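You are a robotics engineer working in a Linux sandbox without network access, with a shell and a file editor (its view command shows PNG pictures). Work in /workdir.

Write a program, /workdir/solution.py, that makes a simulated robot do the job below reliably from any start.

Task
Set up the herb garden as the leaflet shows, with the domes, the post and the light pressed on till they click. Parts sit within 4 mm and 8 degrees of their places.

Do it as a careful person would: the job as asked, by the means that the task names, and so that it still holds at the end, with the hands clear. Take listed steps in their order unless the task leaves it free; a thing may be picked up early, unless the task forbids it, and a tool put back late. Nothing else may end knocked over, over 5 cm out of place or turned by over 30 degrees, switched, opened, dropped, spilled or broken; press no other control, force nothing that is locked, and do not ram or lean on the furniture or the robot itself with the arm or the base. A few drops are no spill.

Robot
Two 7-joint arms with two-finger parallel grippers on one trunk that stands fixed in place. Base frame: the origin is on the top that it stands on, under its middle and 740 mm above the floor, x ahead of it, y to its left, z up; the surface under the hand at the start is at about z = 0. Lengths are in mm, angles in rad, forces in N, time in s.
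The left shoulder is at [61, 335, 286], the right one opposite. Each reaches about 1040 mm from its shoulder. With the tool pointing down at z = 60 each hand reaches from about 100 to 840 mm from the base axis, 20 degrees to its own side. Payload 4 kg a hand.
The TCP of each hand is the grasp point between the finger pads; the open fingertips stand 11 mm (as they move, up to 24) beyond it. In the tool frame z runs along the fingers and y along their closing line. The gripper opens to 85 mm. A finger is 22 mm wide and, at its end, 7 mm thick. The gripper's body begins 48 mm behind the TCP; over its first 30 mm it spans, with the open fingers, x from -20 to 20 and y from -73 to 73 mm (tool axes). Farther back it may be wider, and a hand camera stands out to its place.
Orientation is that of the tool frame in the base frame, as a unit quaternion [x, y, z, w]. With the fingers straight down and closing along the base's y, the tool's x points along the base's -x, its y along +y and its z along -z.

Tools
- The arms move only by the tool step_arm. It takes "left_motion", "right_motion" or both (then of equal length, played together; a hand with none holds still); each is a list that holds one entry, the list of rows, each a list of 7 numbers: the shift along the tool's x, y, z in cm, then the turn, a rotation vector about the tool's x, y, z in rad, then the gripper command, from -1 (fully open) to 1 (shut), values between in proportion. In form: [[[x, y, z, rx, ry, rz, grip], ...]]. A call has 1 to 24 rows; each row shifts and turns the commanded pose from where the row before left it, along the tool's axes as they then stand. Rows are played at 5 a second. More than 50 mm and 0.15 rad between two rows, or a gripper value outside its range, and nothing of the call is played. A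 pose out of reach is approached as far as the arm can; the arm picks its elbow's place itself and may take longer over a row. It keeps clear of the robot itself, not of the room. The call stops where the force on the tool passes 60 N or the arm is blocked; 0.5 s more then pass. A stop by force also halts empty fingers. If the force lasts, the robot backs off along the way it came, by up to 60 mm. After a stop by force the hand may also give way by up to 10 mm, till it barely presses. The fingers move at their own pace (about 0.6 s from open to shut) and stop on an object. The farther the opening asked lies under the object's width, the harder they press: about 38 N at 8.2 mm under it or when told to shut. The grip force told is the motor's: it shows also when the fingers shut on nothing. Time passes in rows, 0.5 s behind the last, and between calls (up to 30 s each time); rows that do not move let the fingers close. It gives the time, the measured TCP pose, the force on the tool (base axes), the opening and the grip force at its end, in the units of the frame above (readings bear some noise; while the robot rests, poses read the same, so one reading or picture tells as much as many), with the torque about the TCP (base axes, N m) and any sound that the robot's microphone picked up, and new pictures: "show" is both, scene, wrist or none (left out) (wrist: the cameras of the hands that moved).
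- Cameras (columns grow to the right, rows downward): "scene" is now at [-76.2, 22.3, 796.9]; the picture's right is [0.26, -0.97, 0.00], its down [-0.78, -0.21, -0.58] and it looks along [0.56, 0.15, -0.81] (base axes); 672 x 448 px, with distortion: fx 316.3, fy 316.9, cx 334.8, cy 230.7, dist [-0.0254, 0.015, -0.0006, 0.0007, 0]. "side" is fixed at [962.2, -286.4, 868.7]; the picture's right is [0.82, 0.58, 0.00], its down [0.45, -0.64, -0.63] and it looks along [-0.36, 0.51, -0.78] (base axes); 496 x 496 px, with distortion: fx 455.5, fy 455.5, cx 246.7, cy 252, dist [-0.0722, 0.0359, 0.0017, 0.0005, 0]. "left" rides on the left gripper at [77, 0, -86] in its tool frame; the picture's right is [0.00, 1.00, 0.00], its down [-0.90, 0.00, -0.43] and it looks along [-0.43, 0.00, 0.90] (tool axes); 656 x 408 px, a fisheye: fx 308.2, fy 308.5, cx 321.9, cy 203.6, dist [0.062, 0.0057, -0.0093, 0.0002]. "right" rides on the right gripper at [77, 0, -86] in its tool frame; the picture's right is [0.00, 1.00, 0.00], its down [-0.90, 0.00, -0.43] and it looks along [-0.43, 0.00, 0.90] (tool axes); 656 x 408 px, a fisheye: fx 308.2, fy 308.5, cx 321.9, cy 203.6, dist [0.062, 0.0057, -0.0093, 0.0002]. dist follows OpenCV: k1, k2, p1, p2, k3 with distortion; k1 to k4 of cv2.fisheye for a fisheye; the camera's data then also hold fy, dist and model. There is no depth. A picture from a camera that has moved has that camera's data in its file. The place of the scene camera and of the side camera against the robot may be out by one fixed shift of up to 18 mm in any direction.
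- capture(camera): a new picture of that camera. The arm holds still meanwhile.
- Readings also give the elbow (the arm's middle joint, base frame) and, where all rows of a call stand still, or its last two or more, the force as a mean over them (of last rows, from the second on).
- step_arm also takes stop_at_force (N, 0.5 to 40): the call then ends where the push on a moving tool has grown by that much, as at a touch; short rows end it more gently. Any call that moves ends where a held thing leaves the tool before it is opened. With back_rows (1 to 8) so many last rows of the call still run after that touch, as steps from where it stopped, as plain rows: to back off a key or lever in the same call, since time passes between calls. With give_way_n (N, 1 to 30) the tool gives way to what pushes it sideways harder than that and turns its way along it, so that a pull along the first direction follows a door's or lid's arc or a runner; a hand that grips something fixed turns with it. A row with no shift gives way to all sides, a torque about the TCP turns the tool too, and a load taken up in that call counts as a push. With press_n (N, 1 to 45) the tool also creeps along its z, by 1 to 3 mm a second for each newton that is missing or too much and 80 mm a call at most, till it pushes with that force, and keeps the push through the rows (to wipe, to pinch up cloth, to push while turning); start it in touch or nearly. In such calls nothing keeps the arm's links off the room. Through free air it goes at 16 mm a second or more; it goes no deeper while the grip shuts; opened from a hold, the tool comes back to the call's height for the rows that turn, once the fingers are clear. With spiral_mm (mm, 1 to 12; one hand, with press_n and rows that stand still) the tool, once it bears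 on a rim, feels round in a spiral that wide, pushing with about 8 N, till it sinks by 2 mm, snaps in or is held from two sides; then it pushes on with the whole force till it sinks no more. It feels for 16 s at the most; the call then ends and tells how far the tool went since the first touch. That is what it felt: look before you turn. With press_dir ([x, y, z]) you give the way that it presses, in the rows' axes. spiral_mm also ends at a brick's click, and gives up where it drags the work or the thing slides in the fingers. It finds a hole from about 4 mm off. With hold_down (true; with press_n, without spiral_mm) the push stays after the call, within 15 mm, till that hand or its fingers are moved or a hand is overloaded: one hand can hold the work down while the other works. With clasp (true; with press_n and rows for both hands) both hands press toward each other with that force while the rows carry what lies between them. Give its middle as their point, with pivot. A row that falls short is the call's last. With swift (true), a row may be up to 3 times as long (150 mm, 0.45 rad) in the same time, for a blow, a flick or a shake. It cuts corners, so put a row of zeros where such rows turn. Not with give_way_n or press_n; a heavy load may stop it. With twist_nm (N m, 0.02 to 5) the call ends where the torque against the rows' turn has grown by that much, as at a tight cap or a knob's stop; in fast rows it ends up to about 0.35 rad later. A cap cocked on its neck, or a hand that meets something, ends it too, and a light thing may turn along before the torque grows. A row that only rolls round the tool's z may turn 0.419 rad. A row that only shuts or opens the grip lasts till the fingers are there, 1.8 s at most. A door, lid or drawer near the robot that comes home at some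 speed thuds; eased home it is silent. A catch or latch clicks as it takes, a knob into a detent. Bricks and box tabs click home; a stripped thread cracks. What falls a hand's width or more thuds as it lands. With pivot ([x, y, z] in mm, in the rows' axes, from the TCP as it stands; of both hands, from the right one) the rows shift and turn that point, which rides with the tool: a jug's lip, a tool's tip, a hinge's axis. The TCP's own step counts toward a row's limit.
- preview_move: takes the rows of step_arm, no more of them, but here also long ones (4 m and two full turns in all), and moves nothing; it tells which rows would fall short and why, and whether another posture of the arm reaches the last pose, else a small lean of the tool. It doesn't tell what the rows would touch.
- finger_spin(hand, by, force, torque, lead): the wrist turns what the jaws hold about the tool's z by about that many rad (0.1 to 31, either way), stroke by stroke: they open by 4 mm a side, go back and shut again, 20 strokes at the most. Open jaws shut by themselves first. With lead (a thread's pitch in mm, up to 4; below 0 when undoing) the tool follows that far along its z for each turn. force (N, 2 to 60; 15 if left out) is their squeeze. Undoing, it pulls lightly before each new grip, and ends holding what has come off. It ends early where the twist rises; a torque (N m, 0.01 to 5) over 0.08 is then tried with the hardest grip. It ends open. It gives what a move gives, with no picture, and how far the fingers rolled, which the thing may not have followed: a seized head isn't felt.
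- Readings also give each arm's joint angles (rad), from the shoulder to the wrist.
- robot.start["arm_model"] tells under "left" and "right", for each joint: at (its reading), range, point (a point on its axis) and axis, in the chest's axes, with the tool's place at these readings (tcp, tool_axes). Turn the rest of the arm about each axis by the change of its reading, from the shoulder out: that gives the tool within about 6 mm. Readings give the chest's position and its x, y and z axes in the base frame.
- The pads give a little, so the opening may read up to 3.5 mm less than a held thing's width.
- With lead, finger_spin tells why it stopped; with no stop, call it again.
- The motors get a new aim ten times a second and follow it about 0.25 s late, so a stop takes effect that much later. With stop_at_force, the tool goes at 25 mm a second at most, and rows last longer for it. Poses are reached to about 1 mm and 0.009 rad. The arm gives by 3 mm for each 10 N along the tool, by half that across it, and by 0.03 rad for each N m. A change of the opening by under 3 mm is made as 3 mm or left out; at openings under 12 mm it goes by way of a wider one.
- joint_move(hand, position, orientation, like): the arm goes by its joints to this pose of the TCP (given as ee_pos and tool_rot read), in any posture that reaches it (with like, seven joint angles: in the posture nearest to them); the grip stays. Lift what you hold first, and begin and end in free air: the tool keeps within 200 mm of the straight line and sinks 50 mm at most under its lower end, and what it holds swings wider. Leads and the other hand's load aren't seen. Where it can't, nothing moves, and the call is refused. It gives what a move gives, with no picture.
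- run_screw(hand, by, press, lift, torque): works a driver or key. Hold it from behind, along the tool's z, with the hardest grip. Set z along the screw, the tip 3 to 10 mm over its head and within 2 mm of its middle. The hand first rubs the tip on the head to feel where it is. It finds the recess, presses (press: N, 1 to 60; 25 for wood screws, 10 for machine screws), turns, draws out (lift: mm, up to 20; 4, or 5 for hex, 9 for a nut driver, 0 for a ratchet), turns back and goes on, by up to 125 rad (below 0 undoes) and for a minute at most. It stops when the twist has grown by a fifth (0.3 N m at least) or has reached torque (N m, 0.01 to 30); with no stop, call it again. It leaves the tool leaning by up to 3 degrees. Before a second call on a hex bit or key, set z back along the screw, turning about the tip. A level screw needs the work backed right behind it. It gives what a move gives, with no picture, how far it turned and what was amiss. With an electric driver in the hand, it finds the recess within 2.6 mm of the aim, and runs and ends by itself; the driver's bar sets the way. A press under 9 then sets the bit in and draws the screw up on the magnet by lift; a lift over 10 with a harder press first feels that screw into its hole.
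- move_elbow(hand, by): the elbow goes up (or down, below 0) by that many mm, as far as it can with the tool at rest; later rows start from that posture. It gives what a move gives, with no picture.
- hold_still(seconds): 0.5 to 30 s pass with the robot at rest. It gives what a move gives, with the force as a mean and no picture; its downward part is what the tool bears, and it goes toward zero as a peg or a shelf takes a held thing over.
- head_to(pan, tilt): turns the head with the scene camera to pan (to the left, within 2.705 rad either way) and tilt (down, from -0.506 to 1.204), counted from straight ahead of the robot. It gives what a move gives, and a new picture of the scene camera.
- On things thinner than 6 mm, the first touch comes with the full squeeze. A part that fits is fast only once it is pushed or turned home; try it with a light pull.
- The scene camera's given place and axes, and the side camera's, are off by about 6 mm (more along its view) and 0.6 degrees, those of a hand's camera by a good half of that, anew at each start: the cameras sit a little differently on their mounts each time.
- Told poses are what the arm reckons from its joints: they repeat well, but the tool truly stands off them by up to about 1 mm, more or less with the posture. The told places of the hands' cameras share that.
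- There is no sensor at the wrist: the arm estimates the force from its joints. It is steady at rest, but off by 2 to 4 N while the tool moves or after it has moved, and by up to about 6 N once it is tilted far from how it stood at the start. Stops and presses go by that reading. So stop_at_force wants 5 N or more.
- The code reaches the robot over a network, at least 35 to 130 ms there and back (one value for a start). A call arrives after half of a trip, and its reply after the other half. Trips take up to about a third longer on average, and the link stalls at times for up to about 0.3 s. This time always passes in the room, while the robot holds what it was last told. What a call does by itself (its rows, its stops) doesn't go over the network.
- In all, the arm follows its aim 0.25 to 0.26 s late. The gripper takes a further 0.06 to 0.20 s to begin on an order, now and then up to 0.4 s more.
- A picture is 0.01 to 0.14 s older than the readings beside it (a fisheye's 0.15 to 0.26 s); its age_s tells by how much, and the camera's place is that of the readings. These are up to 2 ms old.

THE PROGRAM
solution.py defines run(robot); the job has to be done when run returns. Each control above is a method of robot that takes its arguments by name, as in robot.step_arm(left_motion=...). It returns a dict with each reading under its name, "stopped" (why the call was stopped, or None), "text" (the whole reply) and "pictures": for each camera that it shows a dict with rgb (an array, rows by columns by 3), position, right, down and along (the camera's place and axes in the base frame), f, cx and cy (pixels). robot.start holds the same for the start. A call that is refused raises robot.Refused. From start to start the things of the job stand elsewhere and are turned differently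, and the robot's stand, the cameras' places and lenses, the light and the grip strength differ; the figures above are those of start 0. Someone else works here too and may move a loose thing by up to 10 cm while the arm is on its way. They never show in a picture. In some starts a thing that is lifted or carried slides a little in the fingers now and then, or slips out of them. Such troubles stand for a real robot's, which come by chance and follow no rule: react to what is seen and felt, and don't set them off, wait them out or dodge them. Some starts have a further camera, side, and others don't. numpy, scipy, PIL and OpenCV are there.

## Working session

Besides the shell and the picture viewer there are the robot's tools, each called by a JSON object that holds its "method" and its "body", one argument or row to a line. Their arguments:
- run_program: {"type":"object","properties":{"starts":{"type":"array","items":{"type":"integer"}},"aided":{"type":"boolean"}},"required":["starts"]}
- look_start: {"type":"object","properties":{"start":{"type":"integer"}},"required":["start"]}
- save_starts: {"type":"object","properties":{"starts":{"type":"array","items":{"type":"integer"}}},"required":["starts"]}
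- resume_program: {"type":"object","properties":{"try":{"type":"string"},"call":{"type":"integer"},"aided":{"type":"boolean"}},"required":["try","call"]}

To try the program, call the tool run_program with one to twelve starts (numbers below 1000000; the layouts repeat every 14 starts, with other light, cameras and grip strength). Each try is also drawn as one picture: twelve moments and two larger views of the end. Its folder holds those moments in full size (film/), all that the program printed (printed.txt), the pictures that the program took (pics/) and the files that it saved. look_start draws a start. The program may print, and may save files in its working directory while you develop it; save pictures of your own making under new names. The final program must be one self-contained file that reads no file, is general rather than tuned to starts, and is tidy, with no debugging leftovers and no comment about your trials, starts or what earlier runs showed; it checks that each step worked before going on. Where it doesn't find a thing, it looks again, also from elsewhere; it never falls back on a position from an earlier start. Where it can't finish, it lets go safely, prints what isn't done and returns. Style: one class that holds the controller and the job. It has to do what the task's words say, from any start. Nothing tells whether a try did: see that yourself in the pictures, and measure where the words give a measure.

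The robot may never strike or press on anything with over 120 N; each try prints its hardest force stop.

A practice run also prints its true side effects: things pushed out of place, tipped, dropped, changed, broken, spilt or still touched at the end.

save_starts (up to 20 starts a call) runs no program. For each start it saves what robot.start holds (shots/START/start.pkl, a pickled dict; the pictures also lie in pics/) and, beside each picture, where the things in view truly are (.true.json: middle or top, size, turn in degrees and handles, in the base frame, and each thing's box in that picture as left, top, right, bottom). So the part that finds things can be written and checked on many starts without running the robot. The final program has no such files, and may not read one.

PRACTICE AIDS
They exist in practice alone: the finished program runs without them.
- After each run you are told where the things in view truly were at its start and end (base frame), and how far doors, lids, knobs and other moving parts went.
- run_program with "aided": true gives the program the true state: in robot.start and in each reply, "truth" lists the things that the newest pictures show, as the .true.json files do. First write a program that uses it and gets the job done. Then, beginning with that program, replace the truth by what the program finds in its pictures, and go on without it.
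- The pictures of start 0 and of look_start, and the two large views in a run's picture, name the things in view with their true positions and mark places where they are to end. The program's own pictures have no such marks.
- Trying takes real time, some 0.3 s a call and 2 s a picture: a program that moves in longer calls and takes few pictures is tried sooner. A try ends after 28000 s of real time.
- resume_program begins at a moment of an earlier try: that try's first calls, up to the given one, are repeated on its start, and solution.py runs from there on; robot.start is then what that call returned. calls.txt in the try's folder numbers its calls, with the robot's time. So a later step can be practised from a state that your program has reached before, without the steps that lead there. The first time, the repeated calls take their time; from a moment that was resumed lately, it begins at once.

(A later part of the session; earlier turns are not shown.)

```bash
cd /workdir && cat dev/src/c_arm.py dev/src/d1_look.py
```

```text
class Setback(Exception):
    """A step didn't go as planned; the job looks again and goes on from what it finds."""


class Stuck(Exception):
    """The job can't go on."""


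class HerbGarden:
    """The arm's controller, what the hand camera tells about the table, and the job."""

    def __init__(self, robot):
        self.robot = robot
        self.reply = robot.start
        self.opening = 85.0
        self.heard = ""
        self.things = [Record(kind=part, pose=None, last=None, in_hand=None, seated=part is TANK, clicked=False,
                              fell=False)
                       for part in [TANK, PARTS_BOARD, FAR_BOARD, DECK, POST, LIGHT, *3 * [BASKET, PLUG, DOME], LEAFLET]]
        self.tank = self.things[0]
        self.seats = self.list_seats()
        self.grip = None
        self.aim = None
        self.failed_aims = []
        self.table = None
        self.light_in_reach = False
        self.garden_measured = True
        self.crowded = None
        self.held = None
        self.as_gripped = None
        self.taken_from = None
        self.misses = 0
        self.key_margin = 0.03
        self.grip_lists = {}
        self.chance = np.random.default_rng(0)
        self.biases = []
        self.mount = np.eye(4)
        self.gain = np.ones(3)
        self.calibrated = False
        self.read_arm_model(robot.start)
        self.note_bias(robot.start["pictures"]["left"])

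    # ------------------------------------------------------------ kinematics

    def read_arm_model(self, start):
        model = start["arm_model"]["left"]
        chest = np.eye(4)
        chest[:3] = np.c_[np.transpose(start["chest axes"]), start["chest position"]]
        self.limits = np.array(model["range"], float).T
        self.joint_points = apply(chest, model["point"])
        self.joint_axes = unit(np.array(model["axis"]) @ chest[:3, :3].T)
        self.joint_readings = np.array(model["at"], float)
        self.model_tool = chest @ motion(model["tcp"], rotvec(np.transpose(model["tool_axes"])))
        tool, points, axes = self.forward(np.zeros((1, 7)))
        self.shoulder, self.straight_tool = points[0, 1], tool[0, :3, :3]
        self.links = np.diff([points[0, 1, 2], points[0, 3, 2], points[0, 5, 2], tool[0, 2, 3]])
        self.senses = np.sign(axes[0, :, 1] + axes[0, :, 2])

    def forward(self, joints):
        """The tool's poses, and a point on each joint's axis with that axis, for rows of joint angles."""
        steps = motion(0.0, (joints - self.joint_readings)[..., None] * self.joint_axes)
        steps[..., :3, 3] = self.joint_points - np.einsum("njab,jb->nja", steps[..., :3, :3], self.joint_points)
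        for joint in range(1, 7):
            steps[:, joint] = steps[:, joint - 1] @ steps[:, joint]
        points = np.einsum("njab,jb->nja", steps[..., :3, :3], self.joint_points) + steps[..., :3, 3]
        return steps[:, 6] @ self.model_tool, points, np.einsum("njab,jb->nja", steps[..., :3, :3], self.joint_axes)

    def elbow_up(self, tools):
        """Rough joint angles for tool poses, with the elbow straight above the line to the wrist."""
        upper, fore, hand = self.links
        way = tools[:, :3, 3] - hand * tools[:, :3, 2] - self.shoulder
        span = np.clip(np.linalg.norm(way, axis=1), 1.01 * abs(upper - fore), upper + fore - 1)
        heading = np.arctan2(way[:, 1], way[:, 0])
        pitch = (np.arctan2(np.hypot(way[:, 0], way[:, 1]), way[:, 2])
                 - np.arccos((upper ** 2 + span ** 2 - fore ** 2) / (2 * upper * span)))
        bend = np.arccos((span ** 2 - upper ** 2 - fore ** 2) / (2 * upper * fore))
        forearm = (turn("z", np.degrees(heading)) @ turn("y", np.degrees(pitch + bend)))[:, :3, :3]
        wrist = np.swapaxes(forearm, 1, 2) @ tools[:, :3, :3] @ self.straight_tool.T
        sense = np.where(wrist[:, 0, 2] < -0.5 * np.abs(wrist[:, 1, 2]), -1.0, 1.0)
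        return self.senses * np.c_[heading, pitch, 0 * pitch, bend,
                                   np.arctan2(sense * wrist[:, 1, 2], sense * wrist[:, 0, 2]),
                                   sense * np.arccos(np.clip(wrist[:, 2, 2], -1, 1)),
                                   np.arctan2(sense * wrist[:, 2, 1], -sense * wrist[:, 2, 0])]

    def solve(self, tools, joints=None, rounds=6, aiming=1.0):
        """Joint angles as near to the tool poses as the arm gets, and how far off they leave it.

        `aiming` tells how much the tool's orientation counts beside its place.
        """
        joints = self.elbow_up(tools) if joints is None else np.broadcast_to(joints, (len(tools), 7))
        for attempt in range(rounds + 1):
            joints = np.clip(joints, self.limits[0] + 0.03, self.limits[1] - 0.03)
            reached, points, axes = self.forward(joints)
            error = np.c_[(tools - reached)[:, :3, 3] / 300, aiming * rotvec(tools @ inverse(reached))]
            if attempt == rounds:
                return joints, 300 * np.linalg.norm(error, axis=1)
            jacobian = np.concatenate([np.cross(axes, reached[:, None, :3, 3] - points) / 300, aiming * axes], 2)
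            normal = np.swapaxes(jacobian, 1, 2) @ jacobian + 3e-3 * np.eye(6)
            step = (jacobian @ np.linalg.solve(normal, error[..., None]))[..., 0]
            joints = joints + step / np.maximum(1, np.abs(step).max(1, keepdims=True) / 0.3)

    def strain(self, joints, miss):
        """A cost for postures near a limit, a stretched arm or a straight wrist; infinite out of reach."""
        room = np.minimum(joints - self.limits[0], self.limits[1] - joints) - [0, 0, 0, 0, 0, 0, 0.15]
        cost = 40 * np.maximum(0.35 - room, 0).sum(1) + 20 * np.maximum(0.3 - np.abs(joints[:, 5]), 0)
        cost += 3 * np.maximum(np.abs(joints[:, 4]) - 1.2, 0)
        return np.where((miss < 1.5) & (room.min(1) > 0.06), cost, np.inf)

    def distrust(self, tools):
        """A cost for tool poses like those at which something has gone wrong."""
        cost = np.zeros(len(tools))
        for aim in self.failed_aims:
            length, angle = apart(aim, tools)
            cost += 8 * (length < 80) * np.maximum(1 - angle / 40, 0)
        return cost

    # ------------------------------------------------------------ keeping clear

    def gaps(self, tools, points, things, limit=30.0):
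        """For each tool pose, the least distance from points that ride on the tool to the things."""
        least = np.full(len(tools), limit)
        for thing in things:
            local = inverse(thing.pose) @ tools
            middle = apply(inverse(local), [thing.kind.middle])[:, 0]
            outside = np.maximum(np.maximum(points.min(0) - middle, middle - points.max(0)), 0)
            near = np.linalg.norm(outside, axis=1) < thing.kind.radius + limit
            if near.any():
                placed = apply(local[near], points).astype(np.float32)
                for body in thing.kind.solids:
                    least[near] = np.minimum(least[near], distance(body, placed, limit).min(1))
        return least

    def obstacles(self, *but):
        things = [thing for thing in self.things if thing.pose is not None and thing is not self.held
                  and not any(thing is other for other in but)]
        return things + [Record(kind=TRUNK, pose=np.eye(4))]

    def skyline(self):
        """By how much the things stand, or last stood, higher than loose parts do."""
        known = [(thing.last if thing.pose is None else thing.pose, thing.kind) for thing in self.things
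                 if thing is not self.held and thing.kind not in SCENERY and (thing.pose is not None or not thing.fell)]
        return max([0] + [apply(pose, part.corners)[:, 2].max() - 120 for pose, part in known if pose is not None])

    def hazards(self):
        """What the arm stays away from; while a thing is lost, that is all the room where it could be."""
        lost = any(thing.pose is None for thing in self.things)
        return self.obstacles() + [Record(kind=UNKNOWN, pose=shift(z=self.skyline()))] * lost

    def moving_points(self, *openings):
        """Points that cover the hand, as it is and at the openings, and what it holds."""
        load = [apply(self.held.in_hand, self.held.kind.skin)] if self.held else []
        return np.vstack([hand_points(opening) for opening in {round(self.width()), *openings}] + load)

    def room(self, tools, points, things):
        """The least distance from points that ride on the tool to the things and the table."""
        height = (tools[:, 2, :3] @ points.T).min(1) + tools[:, 2, 3]
        return np.minimum(height, self.gaps(tools, points, things))

    def arm_room(self, joints, things):
        """The least distance from the forearm and the wrist to the things and the table."""
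        tools, points, _ = self.forward(joints)
        flange = apply(tools, [[0, 0, -190]])[:, 0]
        shares = np.linspace(0, 1, 6)[:, None, None]
        spine = np.concatenate([points[:, 3] + shares * (points[:, 5] - points[:, 3]),
                                points[:, 5] + shares[1::2] * (flange - points[:, 5])])
        least = np.minimum(spine[..., 2], 80.0)
        for thing in things:
            local = apply(inverse(thing.pose), spine.reshape(-1, 3)).reshape(spine.shape)
            for body in thing.kind.solids:
                least = np.minimum(least, distance(body, local, 80.0))
        return least.min(0) - 50

    # ------------------------------------------------------------ moving

    def reading(self, hand):
        return motion(self.reply[hand + "_ee_pos"], Rotation.from_quat(self.reply[hand + "_tool_rot"]).as_rotvec())

    def note_bias(self, picture):
        """The tool's readings stand off the camera's told places by a steady shift; each picture measures it."""
        self.biases.append(picture["position"] - apply(self.reading("left"), [CAMERA])[0])

    def tool(self, hand="left"):
        return shift(*np.mean(self.biases, 0)) @ self.reading(hand)

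    def joints(self):
        return np.array(self.reply["left_joint angles"], float)

    def width(self):
        return self.reply["left_gripper_width"]

    def force(self):
        return np.array(self.reply["left_contact_force"], float)

    def play(self, poses, hand="left", **options):
        """Plays one row to each pose in turn; returns why the arm stopped short, or None."""
        grip = float(np.clip(1 - 2 * self.opening / 85, -1, 1)) if hand == "left" else -1.0
        for first in range(0, len(poses), 22):
            chain = self.densified(np.concatenate([[self.tool(hand)], poses[first:first + 22]]))
            steps = inverse(chain[:-1]) @ chain[1:]
            rows = np.c_[steps[:, :3, 3] / 10, rotvec(steps), np.full(len(steps), grip)].tolist()
            for row in range(0, len(rows), 24):
                self.reply = self.robot.step_arm(**{hand + "_motion": [rows[row:row + 24]]}, **options)
                self.heard += "".join(line for line in self.reply["text"].splitlines() if line.startswith("heard"))
                if self.reply["stopped"]:
                    return self.reply["stopped"]
        return None

    @staticmethod
    def densified(chain):
        """The chain of poses with every step short enough for a row."""
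        length, angle = apart(chain[:-1], chain[1:])
        pieces = np.ceil(np.maximum(np.maximum(length / 49, angle / 8.4), 1e-6)).astype(int)
        return np.concatenate([chain[:1]] + [between(a, b, np.arange(1, n + 1) / n)
                                             for a, b, n in zip(chain[:-1], chain[1:], pieces)])

    def line(self, goal, step=25.0, hand="left", **options):
        start = self.tool(hand)
        length, angle = apart(start, goal)
        count = max(1, int(np.ceil(max(length / step, angle / 5))))
        return self.play(between(start, goal, np.arange(1, count + 1) / count), hand, **options)

    def settle(self, goal, point=(0.0, 0.0, 0.0), tolerance=0.6):
        """Goes the last little way to a pose, then makes up for what a point on the tool falls short by."""
        self.expect_free(self.line(goal, 12.0, **({"stop_at_force": 10} if self.held is None else {})))
        for _ in range(3):
            miss = (apply(goal, [point]) - apply(self.tool(), [point]))[0]
            if np.linalg.norm(miss) < tolerance:
                return
            self.expect_free(self.line(shift(*miss) @ self.tool()))
        if np.linalg.norm(miss) > 3:
            raise Setback("the arm doesn't get to its pose")

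    def set_jaws(self, opening):
        self.opening = opening
        self.play([self.tool()] * 2)

    @staticmethod
    def expect_free(stopped):
        if stopped:
            raise Setback(stopped)

    def heights(self, first, last, share):
        """Heights along a way, from the lowest choice to the highest; a load stays low for as long as it can."""
        def ramp(along):
            return np.sin(np.pi / 2 * np.clip(4 * along, 0, 1))

        choices = [first + (top - first) * ramp(share - delay) - (top - last) * (1 - ramp(1 - share))
                   for top in max(first, last) + np.array([0, 20, 45, 80, 130, 200, 280])
                   for delay in ((0.0, 0.2, 0.4) if self.held and top > first else (0.0,))]
        return sorted(choices + [np.interp(share, [0.1, 0.9], [first, last])], key=np.mean)

    def route(self, goal, goal_joints):
        """Tool poses that lead to the goal over everything on the table, as low as leaves good room."""
        start, start_joints = self.tool(), self.joints()
        points, things = self.moving_points(max(self.opening, round(self.width()))), self.hazards()
        share = np.linspace(0, 1, 41)[:, None]
        progress = np.clip((share - 0.1) / 0.8, 0, 1)
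        seeds = start_joints + progress * (goal_joints - start_joints)
        swung = self.forward(seeds)[0]
        level = swung.copy()
        level[:, :3, 3] = start[:3, 3] + progress * (goal - start)[:3, 3]
        at_ends = np.minimum(self.room(np.array([start, goal]), points, things),
                             self.arm_room(np.array([start_joints, goal_joints]), things)) - 0.5
        from_ends = np.minimum(share, 1 - share)[:, 0]
        wanted = np.minimum(np.where(share[:, 0] < 0.5, *at_ends) + 80 * from_ends, 22)
        best = Record(cost=np.inf)
        for height in self.heights(start[2, 3], goal[2, 3], share[:, 0]):
            if best.cost < height.mean() / 5 + 1:
                break
            for base, aiming in ((level, 1.0), (swung, 1.0), (level, 0.0), (swung, 0.0)):
                joints, _ = self.solve(shift(z=height - base[:, 2, 3]) @ base, seeds, 8, aiming)
                tools = self.forward(joints)[0]
                lack = np.maximum(wanted - np.minimum(self.room(tools, points, things),
                                                      self.arm_room(joints, things)), 0).max()
                cost = lack ** 2 + height.mean() / 5
                if np.abs(np.diff(joints, axis=0)).max() < 0.45 and lack < 12 and cost < best.cost - 2:
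                    best = Record(cost=cost, joints=joints, tools=tools)
        if best.cost == np.inf:
            raise Setback("no clear way for the arm")
        joints, tools = best.joints, best.tools
        tools[0], tools[-1] = start, goal
        length, angle = apart(tools[:-1], tools[1:])
        pace = np.max([length / 40, angle / 7, np.abs(np.diff(joints, axis=0)).max(1) / 0.11], 0) + 1e-6
        clock = np.r_[0, np.cumsum(pace * np.interp(from_ends[1:], [0, 0.12], [2.0, 1.0]))]
        count = int(np.ceil(clock[-1]))
        index = np.minimum(np.interp(np.arange(1, count + 1) / count * clock[-1], clock, np.arange(41)), 40 - 1e-9)
        return np.array([between(tools[int(i)], tools[int(i) + 1], [i % 1])[0] for i in index])

    def travel(self, goal, opening=None):
        """Goes to a pose; with an opening, the empty fingers take that on the way."""
        self.aim = goal
        if opening is not None:
            if self.gaps(self.tool()[None], self.moving_points(0.0, 40.0, opening), self.obstacles())[0] < 3:
                self.rise()
            self.opening = opening
        joints, miss = self.solve(goal[None])
        if miss[0] > 3:
            raise Setback("a pose is out of reach")
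        self.expect_free(self.play(self.route(goal, joints[0])))
        length, angle = apart(self.tool(), goal)
        if length > 15 or angle > 4:
            raise Setback("the arm fell short of its pose")

    def park_right_hand(self):
        start = self.tool("right")
        self.line(shift(z=430 - start[2, 3]) @ start, 40.0, "right")
        self.line(shift(*(np.array([450, -260, 430]) - start[:3, 3])) @ start, 45.0, "right")

    # ------------------------------------------------------------ taking pictures

    def look(self):
        self.reply = self.robot.hold_still(seconds=0.5)
        if self.held:
            self.held.pose = self.tool() @ self.held.in_hand
        picture = self.robot.capture(camera="left")["pictures"]["left"]
        self.note_bias(picture)
        return self.make_view(picture, self.tool(), self.width())

    def look_from(self, tools):
        """Views from those of the tool poses that the arm gets to."""
        views = []
        for tool in tools:
            try:
                self.travel(tool)
            except Setback:
                self.rise()
            views.append(self.look())
            if self.held:
                views[-1].clear *= shadow(views[-1], self.held.kind.solids, self.held.pose, 5) == 0
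        return views

    def vantages(self, point, count, away=170.0):
        """Tool poses from which the camera sees a point from sides as different as can be."""
        heading, tilt = (grid.ravel() for grid in np.meshgrid(np.arange(0, 360, 30), [-15, 0, 20, 40, 55]))
        tools = np.concatenate([pointing(*point, heading, tilt) @ shift(z=-back) for back in (0, 70, 140) + np.array(away)])
        joints, miss = self.solve(tools)
        things, eyes = self.hazards(), apply(tools, [CAMERA])[:, 0]
        cost = (self.strain(joints, miss) + np.linalg.norm(eyes - point, axis=1) / 30 + np.tile(tilt, 3) / 15
                + 8 * np.maximum(joints[:, 0] - 0.9, 0))
        points = self.moving_points(0.0, 40.0, 85.0)
        room = np.min([self.room(shift(z=up) @ tools, points, things) for up in (0, 40, 80, 120)], 0)
        cost[(room < 20) | (self.arm_room(joints, things) < 15)] = np.inf
        for thing in self.obstacles():
            if min(distance(body, apply(inverse(thing.pose), [point]), 15.0)[0] for body in thing.kind.solids) > 10:
                cost += 15 * np.array([blocked(eye, [point], thing.kind.solids, thing.pose)[0] for eye in eyes])
        ways, chosen, at = unit(eyes - point), [], self.joints()
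        while len(chosen) < count and np.isfinite(cost).any():
            chosen.append(np.argmin(cost + 1.5 * np.abs(joints - at).max(1)))
            cost = cost + 25 * np.exp((ways @ ways[chosen[-1]] - 1) / 0.15)
            at = joints[chosen[-1]]
        return tools[chosen]

    def make_view(self, picture, tool, width):
        told = motion(picture["position"], rotvec(np.c_[picture["right"], picture["down"], picture["along"]]))
        lens = Record(centre=np.array([picture["cx"], picture["cy"]]), focal=np.array([picture["f"], picture["fy"]]),
                      curve=np.r_[picture["dist"][::-1], 1.0])
        view = Record(told=told, lens=lens, tool=tool, width=width, plain=picture["rgb"])
        self.develop(view)
        return view

    def develop(self, view):
        """Balances a view's colours, and marks the pixels that neither the fingers nor the lens's rim hide."""
        view.camera = view.told @ self.mount
        view.image = cv2.GaussianBlur((view.plain * self.gain).astype(np.float32), (0, 0), 0.6)
        view.shares = colour_shares(view.image)
        rows, columns = view.image.shape[:2]
        across, down = np.meshgrid(np.arange(columns), np.arange(rows))
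        aside = np.abs(across - view.lens.centre[0])
        inside = (np.hypot(aside, down - view.lens.centre[1]) < 0.525 * columns) & ((down < 0.9 * rows) | (aside < 35))
        fingers = shadow(view, finger_solids(view.width), view.tool, 3 if self.calibrated else 12)
        view.clear = (inside & (fingers == 0)).astype(np.float32)

    def balance(self, views):
        """Sets the colour gains by the table's wood."""
        floor = np.stack(np.meshgrid(np.arange(150, 1000, 10), np.arange(-20, 380, 10), 0), -1).reshape(-1, 3)
        colours = np.vstack([sample(view.image, pixels)[sample(view.clear, pixels) > 0.99]
                             for view in views for pixels in [project(view, floor)]]) / self.gain + 1
        tints = np.log(colours[:, ::2] / colours[:, 1:2])
        tint = np.array([0.22, -0.3])
        for reach in (0.2, 0.15, 0.1, 0.08, 0.08, 0.08):
            wood = (np.linalg.norm(tints - tint, axis=1) < reach) & (colours[:, 1] > np.median(colours[:, 1]) * 0.7)
            tint = np.median(tints[wood], 0)
        self.gain = np.exp([0.12 - tint[0], 0, -0.23 - tint[1]]) * 110 / np.median(colours[wood, 1])
```

```bash
cd /workdir && cat dev/src/d2_fit.py dev/src/d3_find.py
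```

```text
    # ------------------------------------------------------------ fitting models to pictures

    def in_sight(self, view, thing, points):
        """Which of a thing's points the view shows."""
        eye = view.camera[:3, 3]
        seen = sample(view.clear, project(view, points)) > 0.99
        for other in [thing] + [other for other in self.things if other is not thing and other.pose is not None]:
            way, middle = points[seen] - eye, apply(other.pose, [other.kind.middle])[0] - eye
            if len(way) and np.linalg.norm(np.cross(unit(way), middle), axis=1).min() < other.kind.radius:
                seen[seen] = ~blocked(eye, points[seen], other.kind.solids, other.pose)
        return seen

    def match_edges(self, view, thing, reach):
        """Looks across each visible edge of the model, `reach` mm either way, for the picture's edge."""
        edges, eye = thing.kind.edges, view.camera[:3, 3]
        way = edges.points - apply(inverse(thing.pose), [eye])[0]
        first, second = (edges.first * way).sum(1) < 0, (edges.second * way).sum(1) < 0
        index = np.flatnonzero((first != second) | (first & edges.sharp))
        index = index[self.in_sight(view, thing, apply(thing.pose, edges.points[index]))]
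        if len(index) < 4:
            return None
        points, axes = apply(thing.pose, edges.points[index]), thing.pose[:3, :3].T
        pixels = project(view, points)
        slopes = np.stack([project(view, points + 0.1 * step) - pixels for step in np.eye(3)], -1) / 0.1
        along = np.einsum("nab,nb->na", slopes, edges.along[index] @ axes)
        across = unit(along[:, ::-1] * [1, -1])
        pull = np.einsum("na,nab->nb", across, slopes)
        outward = np.where((pull * ((edges.first + edges.second)[index] @ axes)).sum(1) < 0, -1.0, 1.0)[:, None]
        across, pull = across * outward, pull * outward
        span = np.maximum(reach * np.linalg.norm(pull, axis=1), 2.0)[:, None]
        steps = np.arange(-np.ceil(span.max()) - 3, np.ceil(span.max()) + 3.1, 0.5)
        line = pixels[:, None] + steps[:, None] * across[:, None]
        band = line[:, :, None] + np.array([-0.3, 0, 0.3])[:, None] * along[:, None, None]
        change = np.linalg.norm(gaussian_filter1d(np.sqrt(sample(view.image, band).mean(2)), 1.6, 1, order=1), axis=2)
        leaving = np.zeros_like(change)
        for colour in set(edges.colour[index]) - {""}:
            chosen = edges.colour[index] == colour
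            share = sample(view.shares[colour], line[chosen]) / 255
            leaving[chosen] = np.maximum(-10 * gaussian_filter1d(share, 4.0, 1, order=1), 0)
        strength = change / (change + 0.15) * (0.4 + leaving) * (sample(view.clear, line) > 0.99)
        peaks = (change >= np.roll(change, 1, 1)) & (change > np.roll(change, -1, 1)) & (np.abs(steps) <= span)
        merit = peaks * strength * np.exp(-(steps / span) ** 2)
        row, best = np.arange(len(index)), np.clip(merit.argmax(1), 1, len(steps) - 2)
        before, at, after = (change[row, best + step] for step in (-1, 0, 1))
        offset = steps[best] + 0.25 * np.clip((before - after) / np.minimum(before - 2 * at + after, -1e-6), -1, 1)
        return Record(index=index, points=points, pull=pull, offset=offset, span=span[:, 0],
                      strength=(peaks * strength)[row, best], outline=(first != second)[index],
                      length=np.minimum(np.linalg.norm(along, axis=1), 8.0) / 8)

    def fit(self, things, views, spreads, reaches, frames=None, mount=False):
        """Moves the things, and with `mount` the camera on the hand, till their edges meet those in the views.

        `spreads` tell how far each thing is expected to shift (mm) and turn (degrees) along the axes of its frame.
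        Things that share a single spread move as one body.
        """
        frames = frames or [shift(*apply(thing.pose, [thing.kind.middle])[0]) for thing in things]
        numbers = np.minimum(np.arange(len(things)), len(spreads) - 1)
        starts = [thing.pose for thing in things]
        scale = np.r_[1.0, 1.0, 1.0, np.radians([1, 1, 1])]
        prior = np.diag(1 / (np.vstack([spreads, MOUNT_SPREAD]) * scale).ravel() ** 2)
        state = np.zeros((len(spreads) + 1, 6))
        mounted = self.mount
        for reach in reaches:
            slopes, offsets, weights, widths = [np.empty((0, state.size))], [[]], [[]], [[]]
            for number, thing in zip(numbers, things):
                for view in views:
                    found = self.match_edges(view, thing, reach)
                    if found:
                        block = np.zeros((len(found.index),) + state.shape)
                        for column, frame, sign in [(number, frames[number], 1)] + [(-1, view.camera, -1)] * mount:
                            pull = sign * found.pull @ frame[:3, :3]
                            block[:, column] = np.c_[pull, np.cross(apply(inverse(frame), found.points), pull)]
                        slopes.append(block.reshape(len(block), -1))
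                        offsets.append(found.offset)
                        weights.append(found.strength * found.length)
                        widths.append(found.span)
            slopes, offsets, weights, widths = map(np.concatenate, (slopes, offsets, weights, widths))
            step = np.zeros(state.size)
            for share in (1.0, 0.6, 0.4, 0.3, 0.3):
                width = np.maximum(share * widths, 0.7)
                weighted = slopes.T * weights / (1 + ((offsets - slopes @ step) / width) ** 2) ** 2 / (0.6 + width) ** 2
                step = np.linalg.solve(weighted @ slopes + prior, weighted @ offsets - prior @ state.ravel())
            state += step.reshape(state.shape)
            moves = motion(state[:, :3], state[:, 3:])
            for number, thing, start in zip(numbers, things, starts):
                thing.pose = frames[number] @ moves[number] @ inverse(frames[number]) @ start
            if mount:
                self.mount = mounted @ moves[-1]
                for view in views:
                    view.camera = view.told @ self.mount

    def agreement(self, things, views):
        """From 0 to 1, how well the views bear out the things' outlines and colours, and how much they show."""
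        met = shown = 0.0
        for thing, view in product(things, views):
            found = self.match_edges(view, thing, 2.5)
            if found:
                weight = found.length * np.where(found.outline, 1.0, 0.45)
                close = np.exp(-(found.offset / found.span) ** 2)
                full = 0.42 if thing.kind is POST and lean(thing.pose) < 30 else 0.6  # upright, it mirrors the table
                met += (weight * close * np.minimum(found.strength / full, 1)).sum()
                shown += weight.sum()
        return met / (shown + 1), shown

    # ------------------------------------------------------------ finding things

    def of_kind(self, *parts):
        return [thing for part in parts for thing in self.things if thing.kind is part]

    def hulls(self, views):
        """For each cell of the grid and each colour, how well the views agree that the cell has that colour.

        Pixels that a known thing accounts for count for little.
        """
        cells = GRID.reshape(-1, 3)
        total = np.zeros((len(cells), len(PALETTE) + 1), np.float32)
        for view in views:
            pixels = np.vstack([project(view, some).astype(np.float32) for some in np.array_split(cells, 40)])
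            seen = np.flatnonzero(sample(view.clear, pixels) > 0.99)
            if self.tank.pose is not None:
                behind = seen[sample(shadow(view, TANK.solids, self.tank.pose), pixels[seen]) > 0]
                hidden = blocked(view.camera[:3, 3], cells[behind], TANK.solids, self.tank.pose)
                seen = np.setdiff1d(seen, behind[hidden], True)
            shares = {colour: share / np.float32(255) for colour, share in view.shares.items()}
            shares["black"] += shares["brown"]
            for thing in self.obstacles():
                covered = shadow(view, thing.kind.solids, thing.pose) > 0
                for colour in {"white", "black"} if thing.kind is LEAFLET else set(thing.kind.edges.colour) - {""}:
                    shares[colour] = np.where(covered, np.minimum(shares[colour], 0.35), shares[colour])
            total[seen] += sample(np.dstack([*shares.values(), view.clear]), pixels[seen])
        return (total[:, :-1] / np.maximum(total[:, -1:], 2)).reshape(GRID.shape[:3] + (-1,))

    @staticmethod
    def guesses(part, hulls, rests, floors):
        """Resting poses in which a kind of thing fills its colours' hulls, with their scores, the best first."""
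        def values(spots, cells, colours):
            x, y, z = (np.clip(spots[:, axis, None] + cells[:, axis], 0, GRID.shape[axis] - 1) for axis in range(3))
            return hulls[x, y, z, colours] ** (2 if part is POST else 3)

        stride = 1 + int(part.radius / 110)
        spots = np.argwhere(np.ones(GRID.shape[:2] + (1,), bool)[::stride, ::stride]) * stride
        out = []
        for rest in rests:
            pairs, colours = template(part, rest)
            dark = colours == colours.max()
            headings = np.arange(0, 360, 360 if part.round and abs(rest[2, 2]) > 0.99 else min(10, 900 // part.radius))
            for pose in np.concatenate([shift(z=floor) @ turn("z", headings) for floor in floors]):
                inner, outer = np.round(apply(pose, pairs) / CELL).astype(int).swapaxes(0, 1)
                near = spots[values(spots, inner[dark][:10], colours[dark][:10]).mean(1) > 0.15]
                for some, least in ((np.flatnonzero(dark)[:30], 0.08), (slice(None), 0.12)):
                    gain = values(near, inner[some], colours[some]) - values(near, outer[some], colours[some])
                    score = (gain.mean(1) + gain[:, dark[some]].mean(1)) / 2
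                    near, score = near[score > least], score[score > least]
                out += [(score[i], shift(*GRID[tuple(near[i])]) @ pose @ rest, rest) for i in np.argsort(-score)[:60]]
        return sorted(out, key=lambda guess: -guess[0])

    def find(self, part, views, hulls, floors=(0,), within=(-np.inf, np.inf)):
        """Looks for the missing things of a kind between two values of x; those that it finds get their poses."""
        missing = [thing for thing in self.of_kind(part) if thing.pose is None]
        searches = [(part.rests, floors, 0.0)] * bool(missing)
        searches += [(part.tumbles, range(0, 101, 10), 0.04)] * any(thing.fell for thing in missing)
        found, chosen, spread = [], [], FLAT if part in (TANK, *SCENERY) else LOOSE
        for rests, heights, doubt in searches:
            tried, enough = [], (6 + 6 * len(missing) if part.round or part is POST else 3) + 15 * bool(doubt)
            for score, pose, rest in self.guesses(part, hulls, rests, heights):
                middle, reach = apply(pose, [part.middle])[0], min(0.7 * part.radius, 60)
                if (any(np.linalg.norm(middle - at) < reach and way is rest and axis @ pose[:3, 2] > 0.88
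                        for at, way, axis in tried) or not within[0] < middle[0] < within[1]
                        or self.inland(middle) < 0 or not self.can_rest(part, pose)):
                    continue
                tried.append((middle, rest, pose[:3, 2]))
                for twin in self.twins(part, pose):
                    guess = Record(kind=part, pose=pose @ twin)
                    self.fit([guess], views, [spread], (25, 16) * (part is LEAFLET) + (10, 6, 3, 2))
                    agreement, shown = self.agreement([guess], views)
                    if agreement - doubt > 0.52 and shown > 0.6 * part.radius and self.can_rest(part, guess.pose):
                        found.append((agreement - doubt + 0.1 * score, guess))
                    if part is POST and agreement < 0.35:
                        break
                chosen = []
                for _, guess in sorted(found, key=lambda option: -option[0]):
                    chosen += [guess] * (not self.overlaps(part, guess.pose, chosen))
                if len(tried) >= enough * (1 if len(chosen) >= len(missing) else 3):
                    break
        for thing, guess in zip(missing, chosen):
            thing.pose = guess.pose
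            self.fit([thing], views, [spread], (4, 2.5, 2))
            self.level(thing, views)

    @staticmethod
    def twins(part, pose):
        return turn("z", AROUND[::2]) if part is POST and lean(pose) < 30 else part.twins

    def can_rest(self, part, pose):
        """Whether a thing at a pose would be borne by something, without being sunk into anything."""
        boards = self.of_kind(PARTS_BOARD, FAR_BOARD)
        if part in (TANK, *SCENERY):
            return "board" in part.name or not self.overlaps(part, pose, self.obstacles(*boards))
        points = apply(pose, part.skin)
        height = points[:, 2] - np.nan_to_num(self.bare_height(points))
        unseen = BOARD_TOP * (sum(board.pose is not None for board in boards) < 2)
        borne = min(height.min() - unseen, self.gaps(pose[None], part.skin, self.obstacles())[0]) < 9
        sunk = min(np.percentile(height, 10), np.median(height[points[:, 2] < points[:, 2].min() + 4])) < -3.5
        return borne and not sunk and not self.overlaps(part, pose, self.obstacles(*boards))

    def level(self, thing, views):
        """Stands a thing that is all but upright truly so, and gives a round one a level x axis."""
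        if thing.kind.round:
            axis = thing.pose[:3, 2]
            thing.pose = (shift(*thing.pose[:3, 3]) @ turn("z", np.degrees(np.arctan2(axis[0], -axis[1])))
                          @ turn("x", lean(thing.pose)))
        floors = np.array([0, BOARD_TOP, DECK_TOP])
        floor = floors[np.abs(floors - thing.pose[2, 3]).argmin()]
        if thing.kind is DOME and lean(thing.pose) < 45 and thing.pose[2, 3] < 20:
            self.rest_dome(thing, views)
        elif lean(thing.pose) < (4 if thing.kind.round else 1) and abs(thing.pose[2, 3] - floor) < 2.5:
            thing.pose = shift(*thing.pose[:2, 3], floor) @ turn("z", heading_of(thing.pose))
            self.fit([thing], views, [FLAT], (3, 2))

    def rest_dome(self, dome, views):
        """A dome's outline hardly tells its tilt, so it is tried both flat and leaning on a board's edge."""
        around = apply(turn("z", np.arange(0, 360, 2.0)), [[24, 0, 0]])[:, 0]
        start, options = dome.pose, []
        for tilts, bonus in (([0], 0.02), (np.arange(8, 28), 0)):
            dome.pose = start
            heading, tilt = (grid.ravel() for grid in np.meshgrid(np.arange(0, 360, 10), tilts))
            for _ in range(3):
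                x, y, _ = apply(dome.pose, [DOME.middle])[0]
                poses = shift(x, y) @ turn("z", heading) @ turn("x", tilt) @ shift(*-DOME.middle)
                rim = apply(poses, around)
                height = (np.nan_to_num(self.bare_height(rim)) - rim[..., 2]).max(1)
                dome.pose = shift(z=height.min()) @ poses[height.argmin()]
                self.fit([dome], views, [(3, 3, 0.05, 0.03, 0.03, 0.03)], (4, 2))
            if not options or height.min() < options[0][2] + 1:
                options.append((self.agreement([dome], views)[0] + bonus, dome.pose, height.min()))
        dome.pose = max(options, key=lambda option: option[0])[1]

    @staticmethod
    def overlaps(part, pose, things):
        """Whether a thing at a pose would lie partly within one of the things."""
        core = apply(pose, part.middle + 0.7 * (part.skin - part.middle))
        return any((distance(body, apply(inverse(thing.pose), core), 1.0) < 0).mean() > 0.1
                   for thing in things for body in thing.kind.solids)

    def inland(self, points):
        """How far points lie within the table's outline."""
        return -(points[..., :2] @ self.table[:, :2].T + self.table[:, 2]).max(-1)

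    def bare_height(self, points):
        """The height of the table or board under points; not a number off the table."""
        height = np.where(self.inland(points) > 25, 0.0, np.nan)
        for board in self.of_kind(PARTS_BOARD, FAR_BOARD):
            if board.pose is not None:
                local = apply(inverse(board.pose), points * [1, 1, 0] + [0, 0, 5])
                height[distance(board.kind.solids[0], local, 1.0) < 0] = BOARD_TOP
        return height

    def calibrate(self, views):
        """Finds the colour cast, the table's outline and how the camera truly sits on the hand."""
        self.balance(views)
        for view in views:
            self.develop(view)
        hulls = self.hulls(views)
        top = cv2.erode((hulls[:, :, 0, :2].sum(2) > 0.6).astype(np.uint8), np.ones((3, 3), np.uint8))
        _, labels, sizes, _ = cv2.connectedComponentsWithStats(top)
        cells = np.isin(labels, 1 + np.flatnonzero(sizes[1:, cv2.CC_STAT_AREA] > 300))
        self.table = ConvexHull(GRID[:, :, 0, :2][cells]).equations - [0, 0, 1.5 * CELL]
        marks = [Record(kind=part, pose=pose) for part in (TANK, DECK) for pose in
                 [pose for _, pose, _ in self.guesses(part, hulls, part.rests, (0,))[:40]
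                  if not self.overlaps(part, pose, self.obstacles())][:1]]
        self.fit(marks, views, [(8, 8, 10 * (mark.kind is DECK) + 0.05, 0.03, 0.03, 6) for mark in marks],
                 (14, 10, 7, 4, 2.5, 2), mount=True)
        self.calibrated = True
        for view in views:
            self.develop(view)

    def find_missing(self, views):
        self.find_in_place(self.garden(), views)
        if self.tank.pose is None:
            self.find_garden(views)
        if self.tank.pose is not None:
            self.find_in_seats(views)
            for thing in self.things:
                self.find_in_place([thing], views)
            sides = {PARTS_BOARD.name: (-np.inf, self.tank.pose[0, 3]), FAR_BOARD.name: (self.tank.pose[0, 3], np.inf)}
            floors = (0, BOARD_TOP, DECK_TOP if self.seats[0].thing else DECK_TOP - 6)
            for parts in ((*SCENERY, DECK), (LIGHT, PLUG, DOME), (BASKET, POST)):
                if any(thing.pose is None for thing in self.of_kind(*parts)):
                    hulls = self.hulls(views)
                    for part in parts:
                        self.find(part, views, hulls, (0,) if part in SCENERY else floors,
                                  sides.get(part.name, (-np.inf, np.inf)))
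        return all(thing.pose is not None for thing in self.things)

    def find_in_place(self, things, views):
        """Looks whether missing things, as one body, are still about where they were last seen."""
        first = things[0]
        if first.pose is None and first.last is not None and not (first.fell and first.kind.round):
            for thing in things:
                thing.pose = thing.last
            loose = not first.seated and first.kind not in SCENERY
            if not self.follow(things, views, LOOSE if loose else FLAT, 0.68 if first.kind is POST else 0.6):
                for thing in things:
                    thing.pose = None
            elif loose:
                self.level(first, views)

    def find_garden(self, views):
        """Finds the tank, by the deck once that is on it, and with it all that has been fitted."""
        deck = self.seats[0].thing
        if deck is None:
            return self.find(TANK, views, self.hulls(views))
        self.find(DECK, views, self.hulls(views), (deck.last[2, 3],))
        if deck.pose is None:
            return
        options = []
        for twin in (0, 180):
            move = shift(*deck.pose[:2, 3], 0) @ turn("z", heading_of(deck.pose) + twin - heading_of(deck.last)) @ shift(
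                *-deck.last[:2, 3], 0)
            guess = Record(kind=TANK, pose=move @ self.tank.last)
            options.append((self.agreement([guess], views)[0] + 0.05 * move[0, 0], move))
        for thing in self.garden():
            thing.pose = max(options, key=lambda option: option[0])[1] @ thing.last
        self.follow(self.garden(), views)

    def find_in_seats(self, views):
        """Looks for missing parts in the free seats."""
        for seat in self.seats:
            thing = next((thing for thing in self.of_kind(seat.kind) if thing.pose is None), None)
            if thing and seat.thing is None and seat.carrier.thing:
                thing.pose = self.seat_poses(seat)[0]
                if self.follow([thing], views, LOOSE if seat.kind is DOME else IN_SEAT, 0.62):
                    self.take_seat(thing)
                else:
                    thing.pose = None

    def survey(self):
        """Looks over the table, calibrates the camera and finds everything."""
        views = self.look_from([pointing(*place) for place in SURVEY])
        self.calibrate(views)
        if not self.find_missing(views):
            self.search(views)
        self.fit(self.things, views, [FLAT if lean(thing.pose) < 0.5 else LOOSE for thing in self.things],
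                 (3, 2, 2), mount=True)
        for thing in self.things:
            self.level(thing, views)

    def search(self, views=()):
        """Looks for what is missing: around where it was last, then over the whole table, then from elsewhere."""
        views = list(views)
        places = [apply(thing.last, [thing.kind.middle])[0] for thing in self.things
                  if thing.pose is None and thing.last is not None]
        rounds = [lambda: self.vantages(np.r_[places[0][:2], 40], 4, 200.0)] * bool(places)
        rounds += [lambda: [shift(z=self.skyline()) @ pointing(*place) for place in SURVEY]] * (not views)
        rounds += [lambda x=x: np.concatenate([self.vantages(np.array([x, y, 20.0]), 3) for y in (60, 340)])
                   for x in (230, 450, 700, 950)]
        for number, tools in enumerate(rounds):
            for thing in self.things if number == 2 else ():
                thing.fell |= hasattr(thing.kind, "grips") and not thing.seated
            fresh = self.look_from(tools())
            views += fresh
            self.lose_moved(fresh, self.garden())
            if self.find_missing(views):
                return
        self.things = [thing for thing in self.things if thing.pose is not None or thing.kind not in SCENERY]
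        missing = [thing.kind.name for thing in self.things if thing.pose is None]
        if missing:
            raise Stuck("not found: " + ", ".join(missing))

    # ------------------------------------------------------------ keeping track

    def garden(self):
        return [thing for thing in self.things if thing.seated]

    def lose(self, thing, fell=False):
        """Notes that a thing has to be looked for; after a fall it may lie in any way."""
        thing.fell = fell
        for other in self.garden() if thing.seated else [thing]:
            if other.pose is not None:
                other.last, other.pose = other.pose, None

    def follow(self, things, views, spread=FLAT, least=0.5):
        """Fits things, as one body, to new views; returns whether they are there, or None if too little shows."""
        before = [thing.pose for thing in things]
        if self.agreement(things, views)[1] < 5 * len(things) ** 0.8 + 15 * (self.tank in things):
            return None
        self.fit(things, views, [spread], (np.clip(2 * spread[0], 4, 10), 4, 2.5, 2))
        there = bool(self.agreement(things, views)[0] > least)
        for thing, pose in zip(things, before) if not there else ():
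            thing.pose = pose
        return there

    def measure_garden(self):
        """Looks at the tank and all that is on it from several sides."""
        views = self.look_from(self.vantages(apply(self.tank.pose, [[0, 20, DECK_TOP]])[0], 3))
        if not self.follow(self.garden(), views):
            self.lose(self.tank)
            raise Setback("the tank has been moved")
        return views

    def lose_moved(self, views, but):
        """Gives up for lost the things that the views don't show where they were, and returns them."""
        gone = []
        for thing in self.obstacles(*but)[:-1]:
            agreement, shown = self.agreement([thing], views)
            if agreement < 0.3 and shown > max(18, thing.kind.radius / 3):
                pose = thing.pose
                gone += [thing] * (not self.follow([thing], views, STEADY, 0.45))
                thing.pose = pose
        for thing in gone:
            self.lose(thing)
        return gone

    def check(self, view, *but, least=0.35):
        """Makes sure that what a view shows is where it was; returns how the garden stands off its place in it.

        That small offset is the error of the arm's posture there, so it holds for what the hand does next.
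        """
        garden = self.garden()
        before = [thing.pose for thing in garden]
        gone = [self.tank] if self.follow(garden, [view], STEADY, least) is False else []
        offset = self.tank.pose @ inverse(before[0])
        for thing, pose in zip(garden, before):
            thing.pose = pose
        gone += self.lose_moved([view], [*but, *garden])
        if self.tank in gone:
            self.lose(self.tank)
        if gone:
            raise Setback("moved: " + ", ".join(thing.kind.name for thing in gone))
        if apart(before[0], offset @ before[0])[0] > 4.5:
            self.garden_measured = False
            raise Setback("the tank has shifted")
        return offset

    def fit_in_hand(self, view):
        """Measures how the held thing sits between the fingers: it may have slid, swung, rolled or given way."""
        thing, part, best = self.held, self.held.kind, None
        holds = [thing.in_hand] + [self.as_gripped] * int(max(apart(thing.in_hand, self.as_gripped)) > 2.5)
        rolls = [0] + both_ways(7, 14) * (part is POST and self.grip.width > 20)
        squash = np.diag([1, min((view.width - 0.8) / self.grip.width, 1) if part is DOME else 1, 1, 1])
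        near = (1.5, 0.4, 1.0, 1.5, 1 if part is POST else 2, 1.5), (5, 3, 2, 1.5)
        far = (6, 0.6, 6, 3, 12 if part.round else 3, 3), (14, 10, 7, 4, 2.5, 1.5)
        doubt = 0.1 if part.round else 0.13 if part is POST and lean(thing.pose) > 45 else 0.05
        tries = [(0, near, 0.0), (0, far, doubt)] + [(swing, near, doubt) for swing in both_ways(7, 15, 25)] * (
            not part.round)
        for hold, roll, (swing, (spread, reaches), penalty) in product(holds, rolls, tries):
            start = turn("y", swing) @ hold @ turn("z", roll)
            thing.pose = view.tool @ squash @ start
            self.fit([thing], [view], [spread], reaches, [view.tool])
            agreement = self.agreement([thing], [view])[0] - penalty - abs(roll) / 400
            if best is None or agreement > best[0]:
                best = agreement, thing.pose @ inverse(squash @ start) @ start
        thing.pose = best[1]
        thing.in_hand = inverse(view.tool) @ thing.pose
        return best[0]
```

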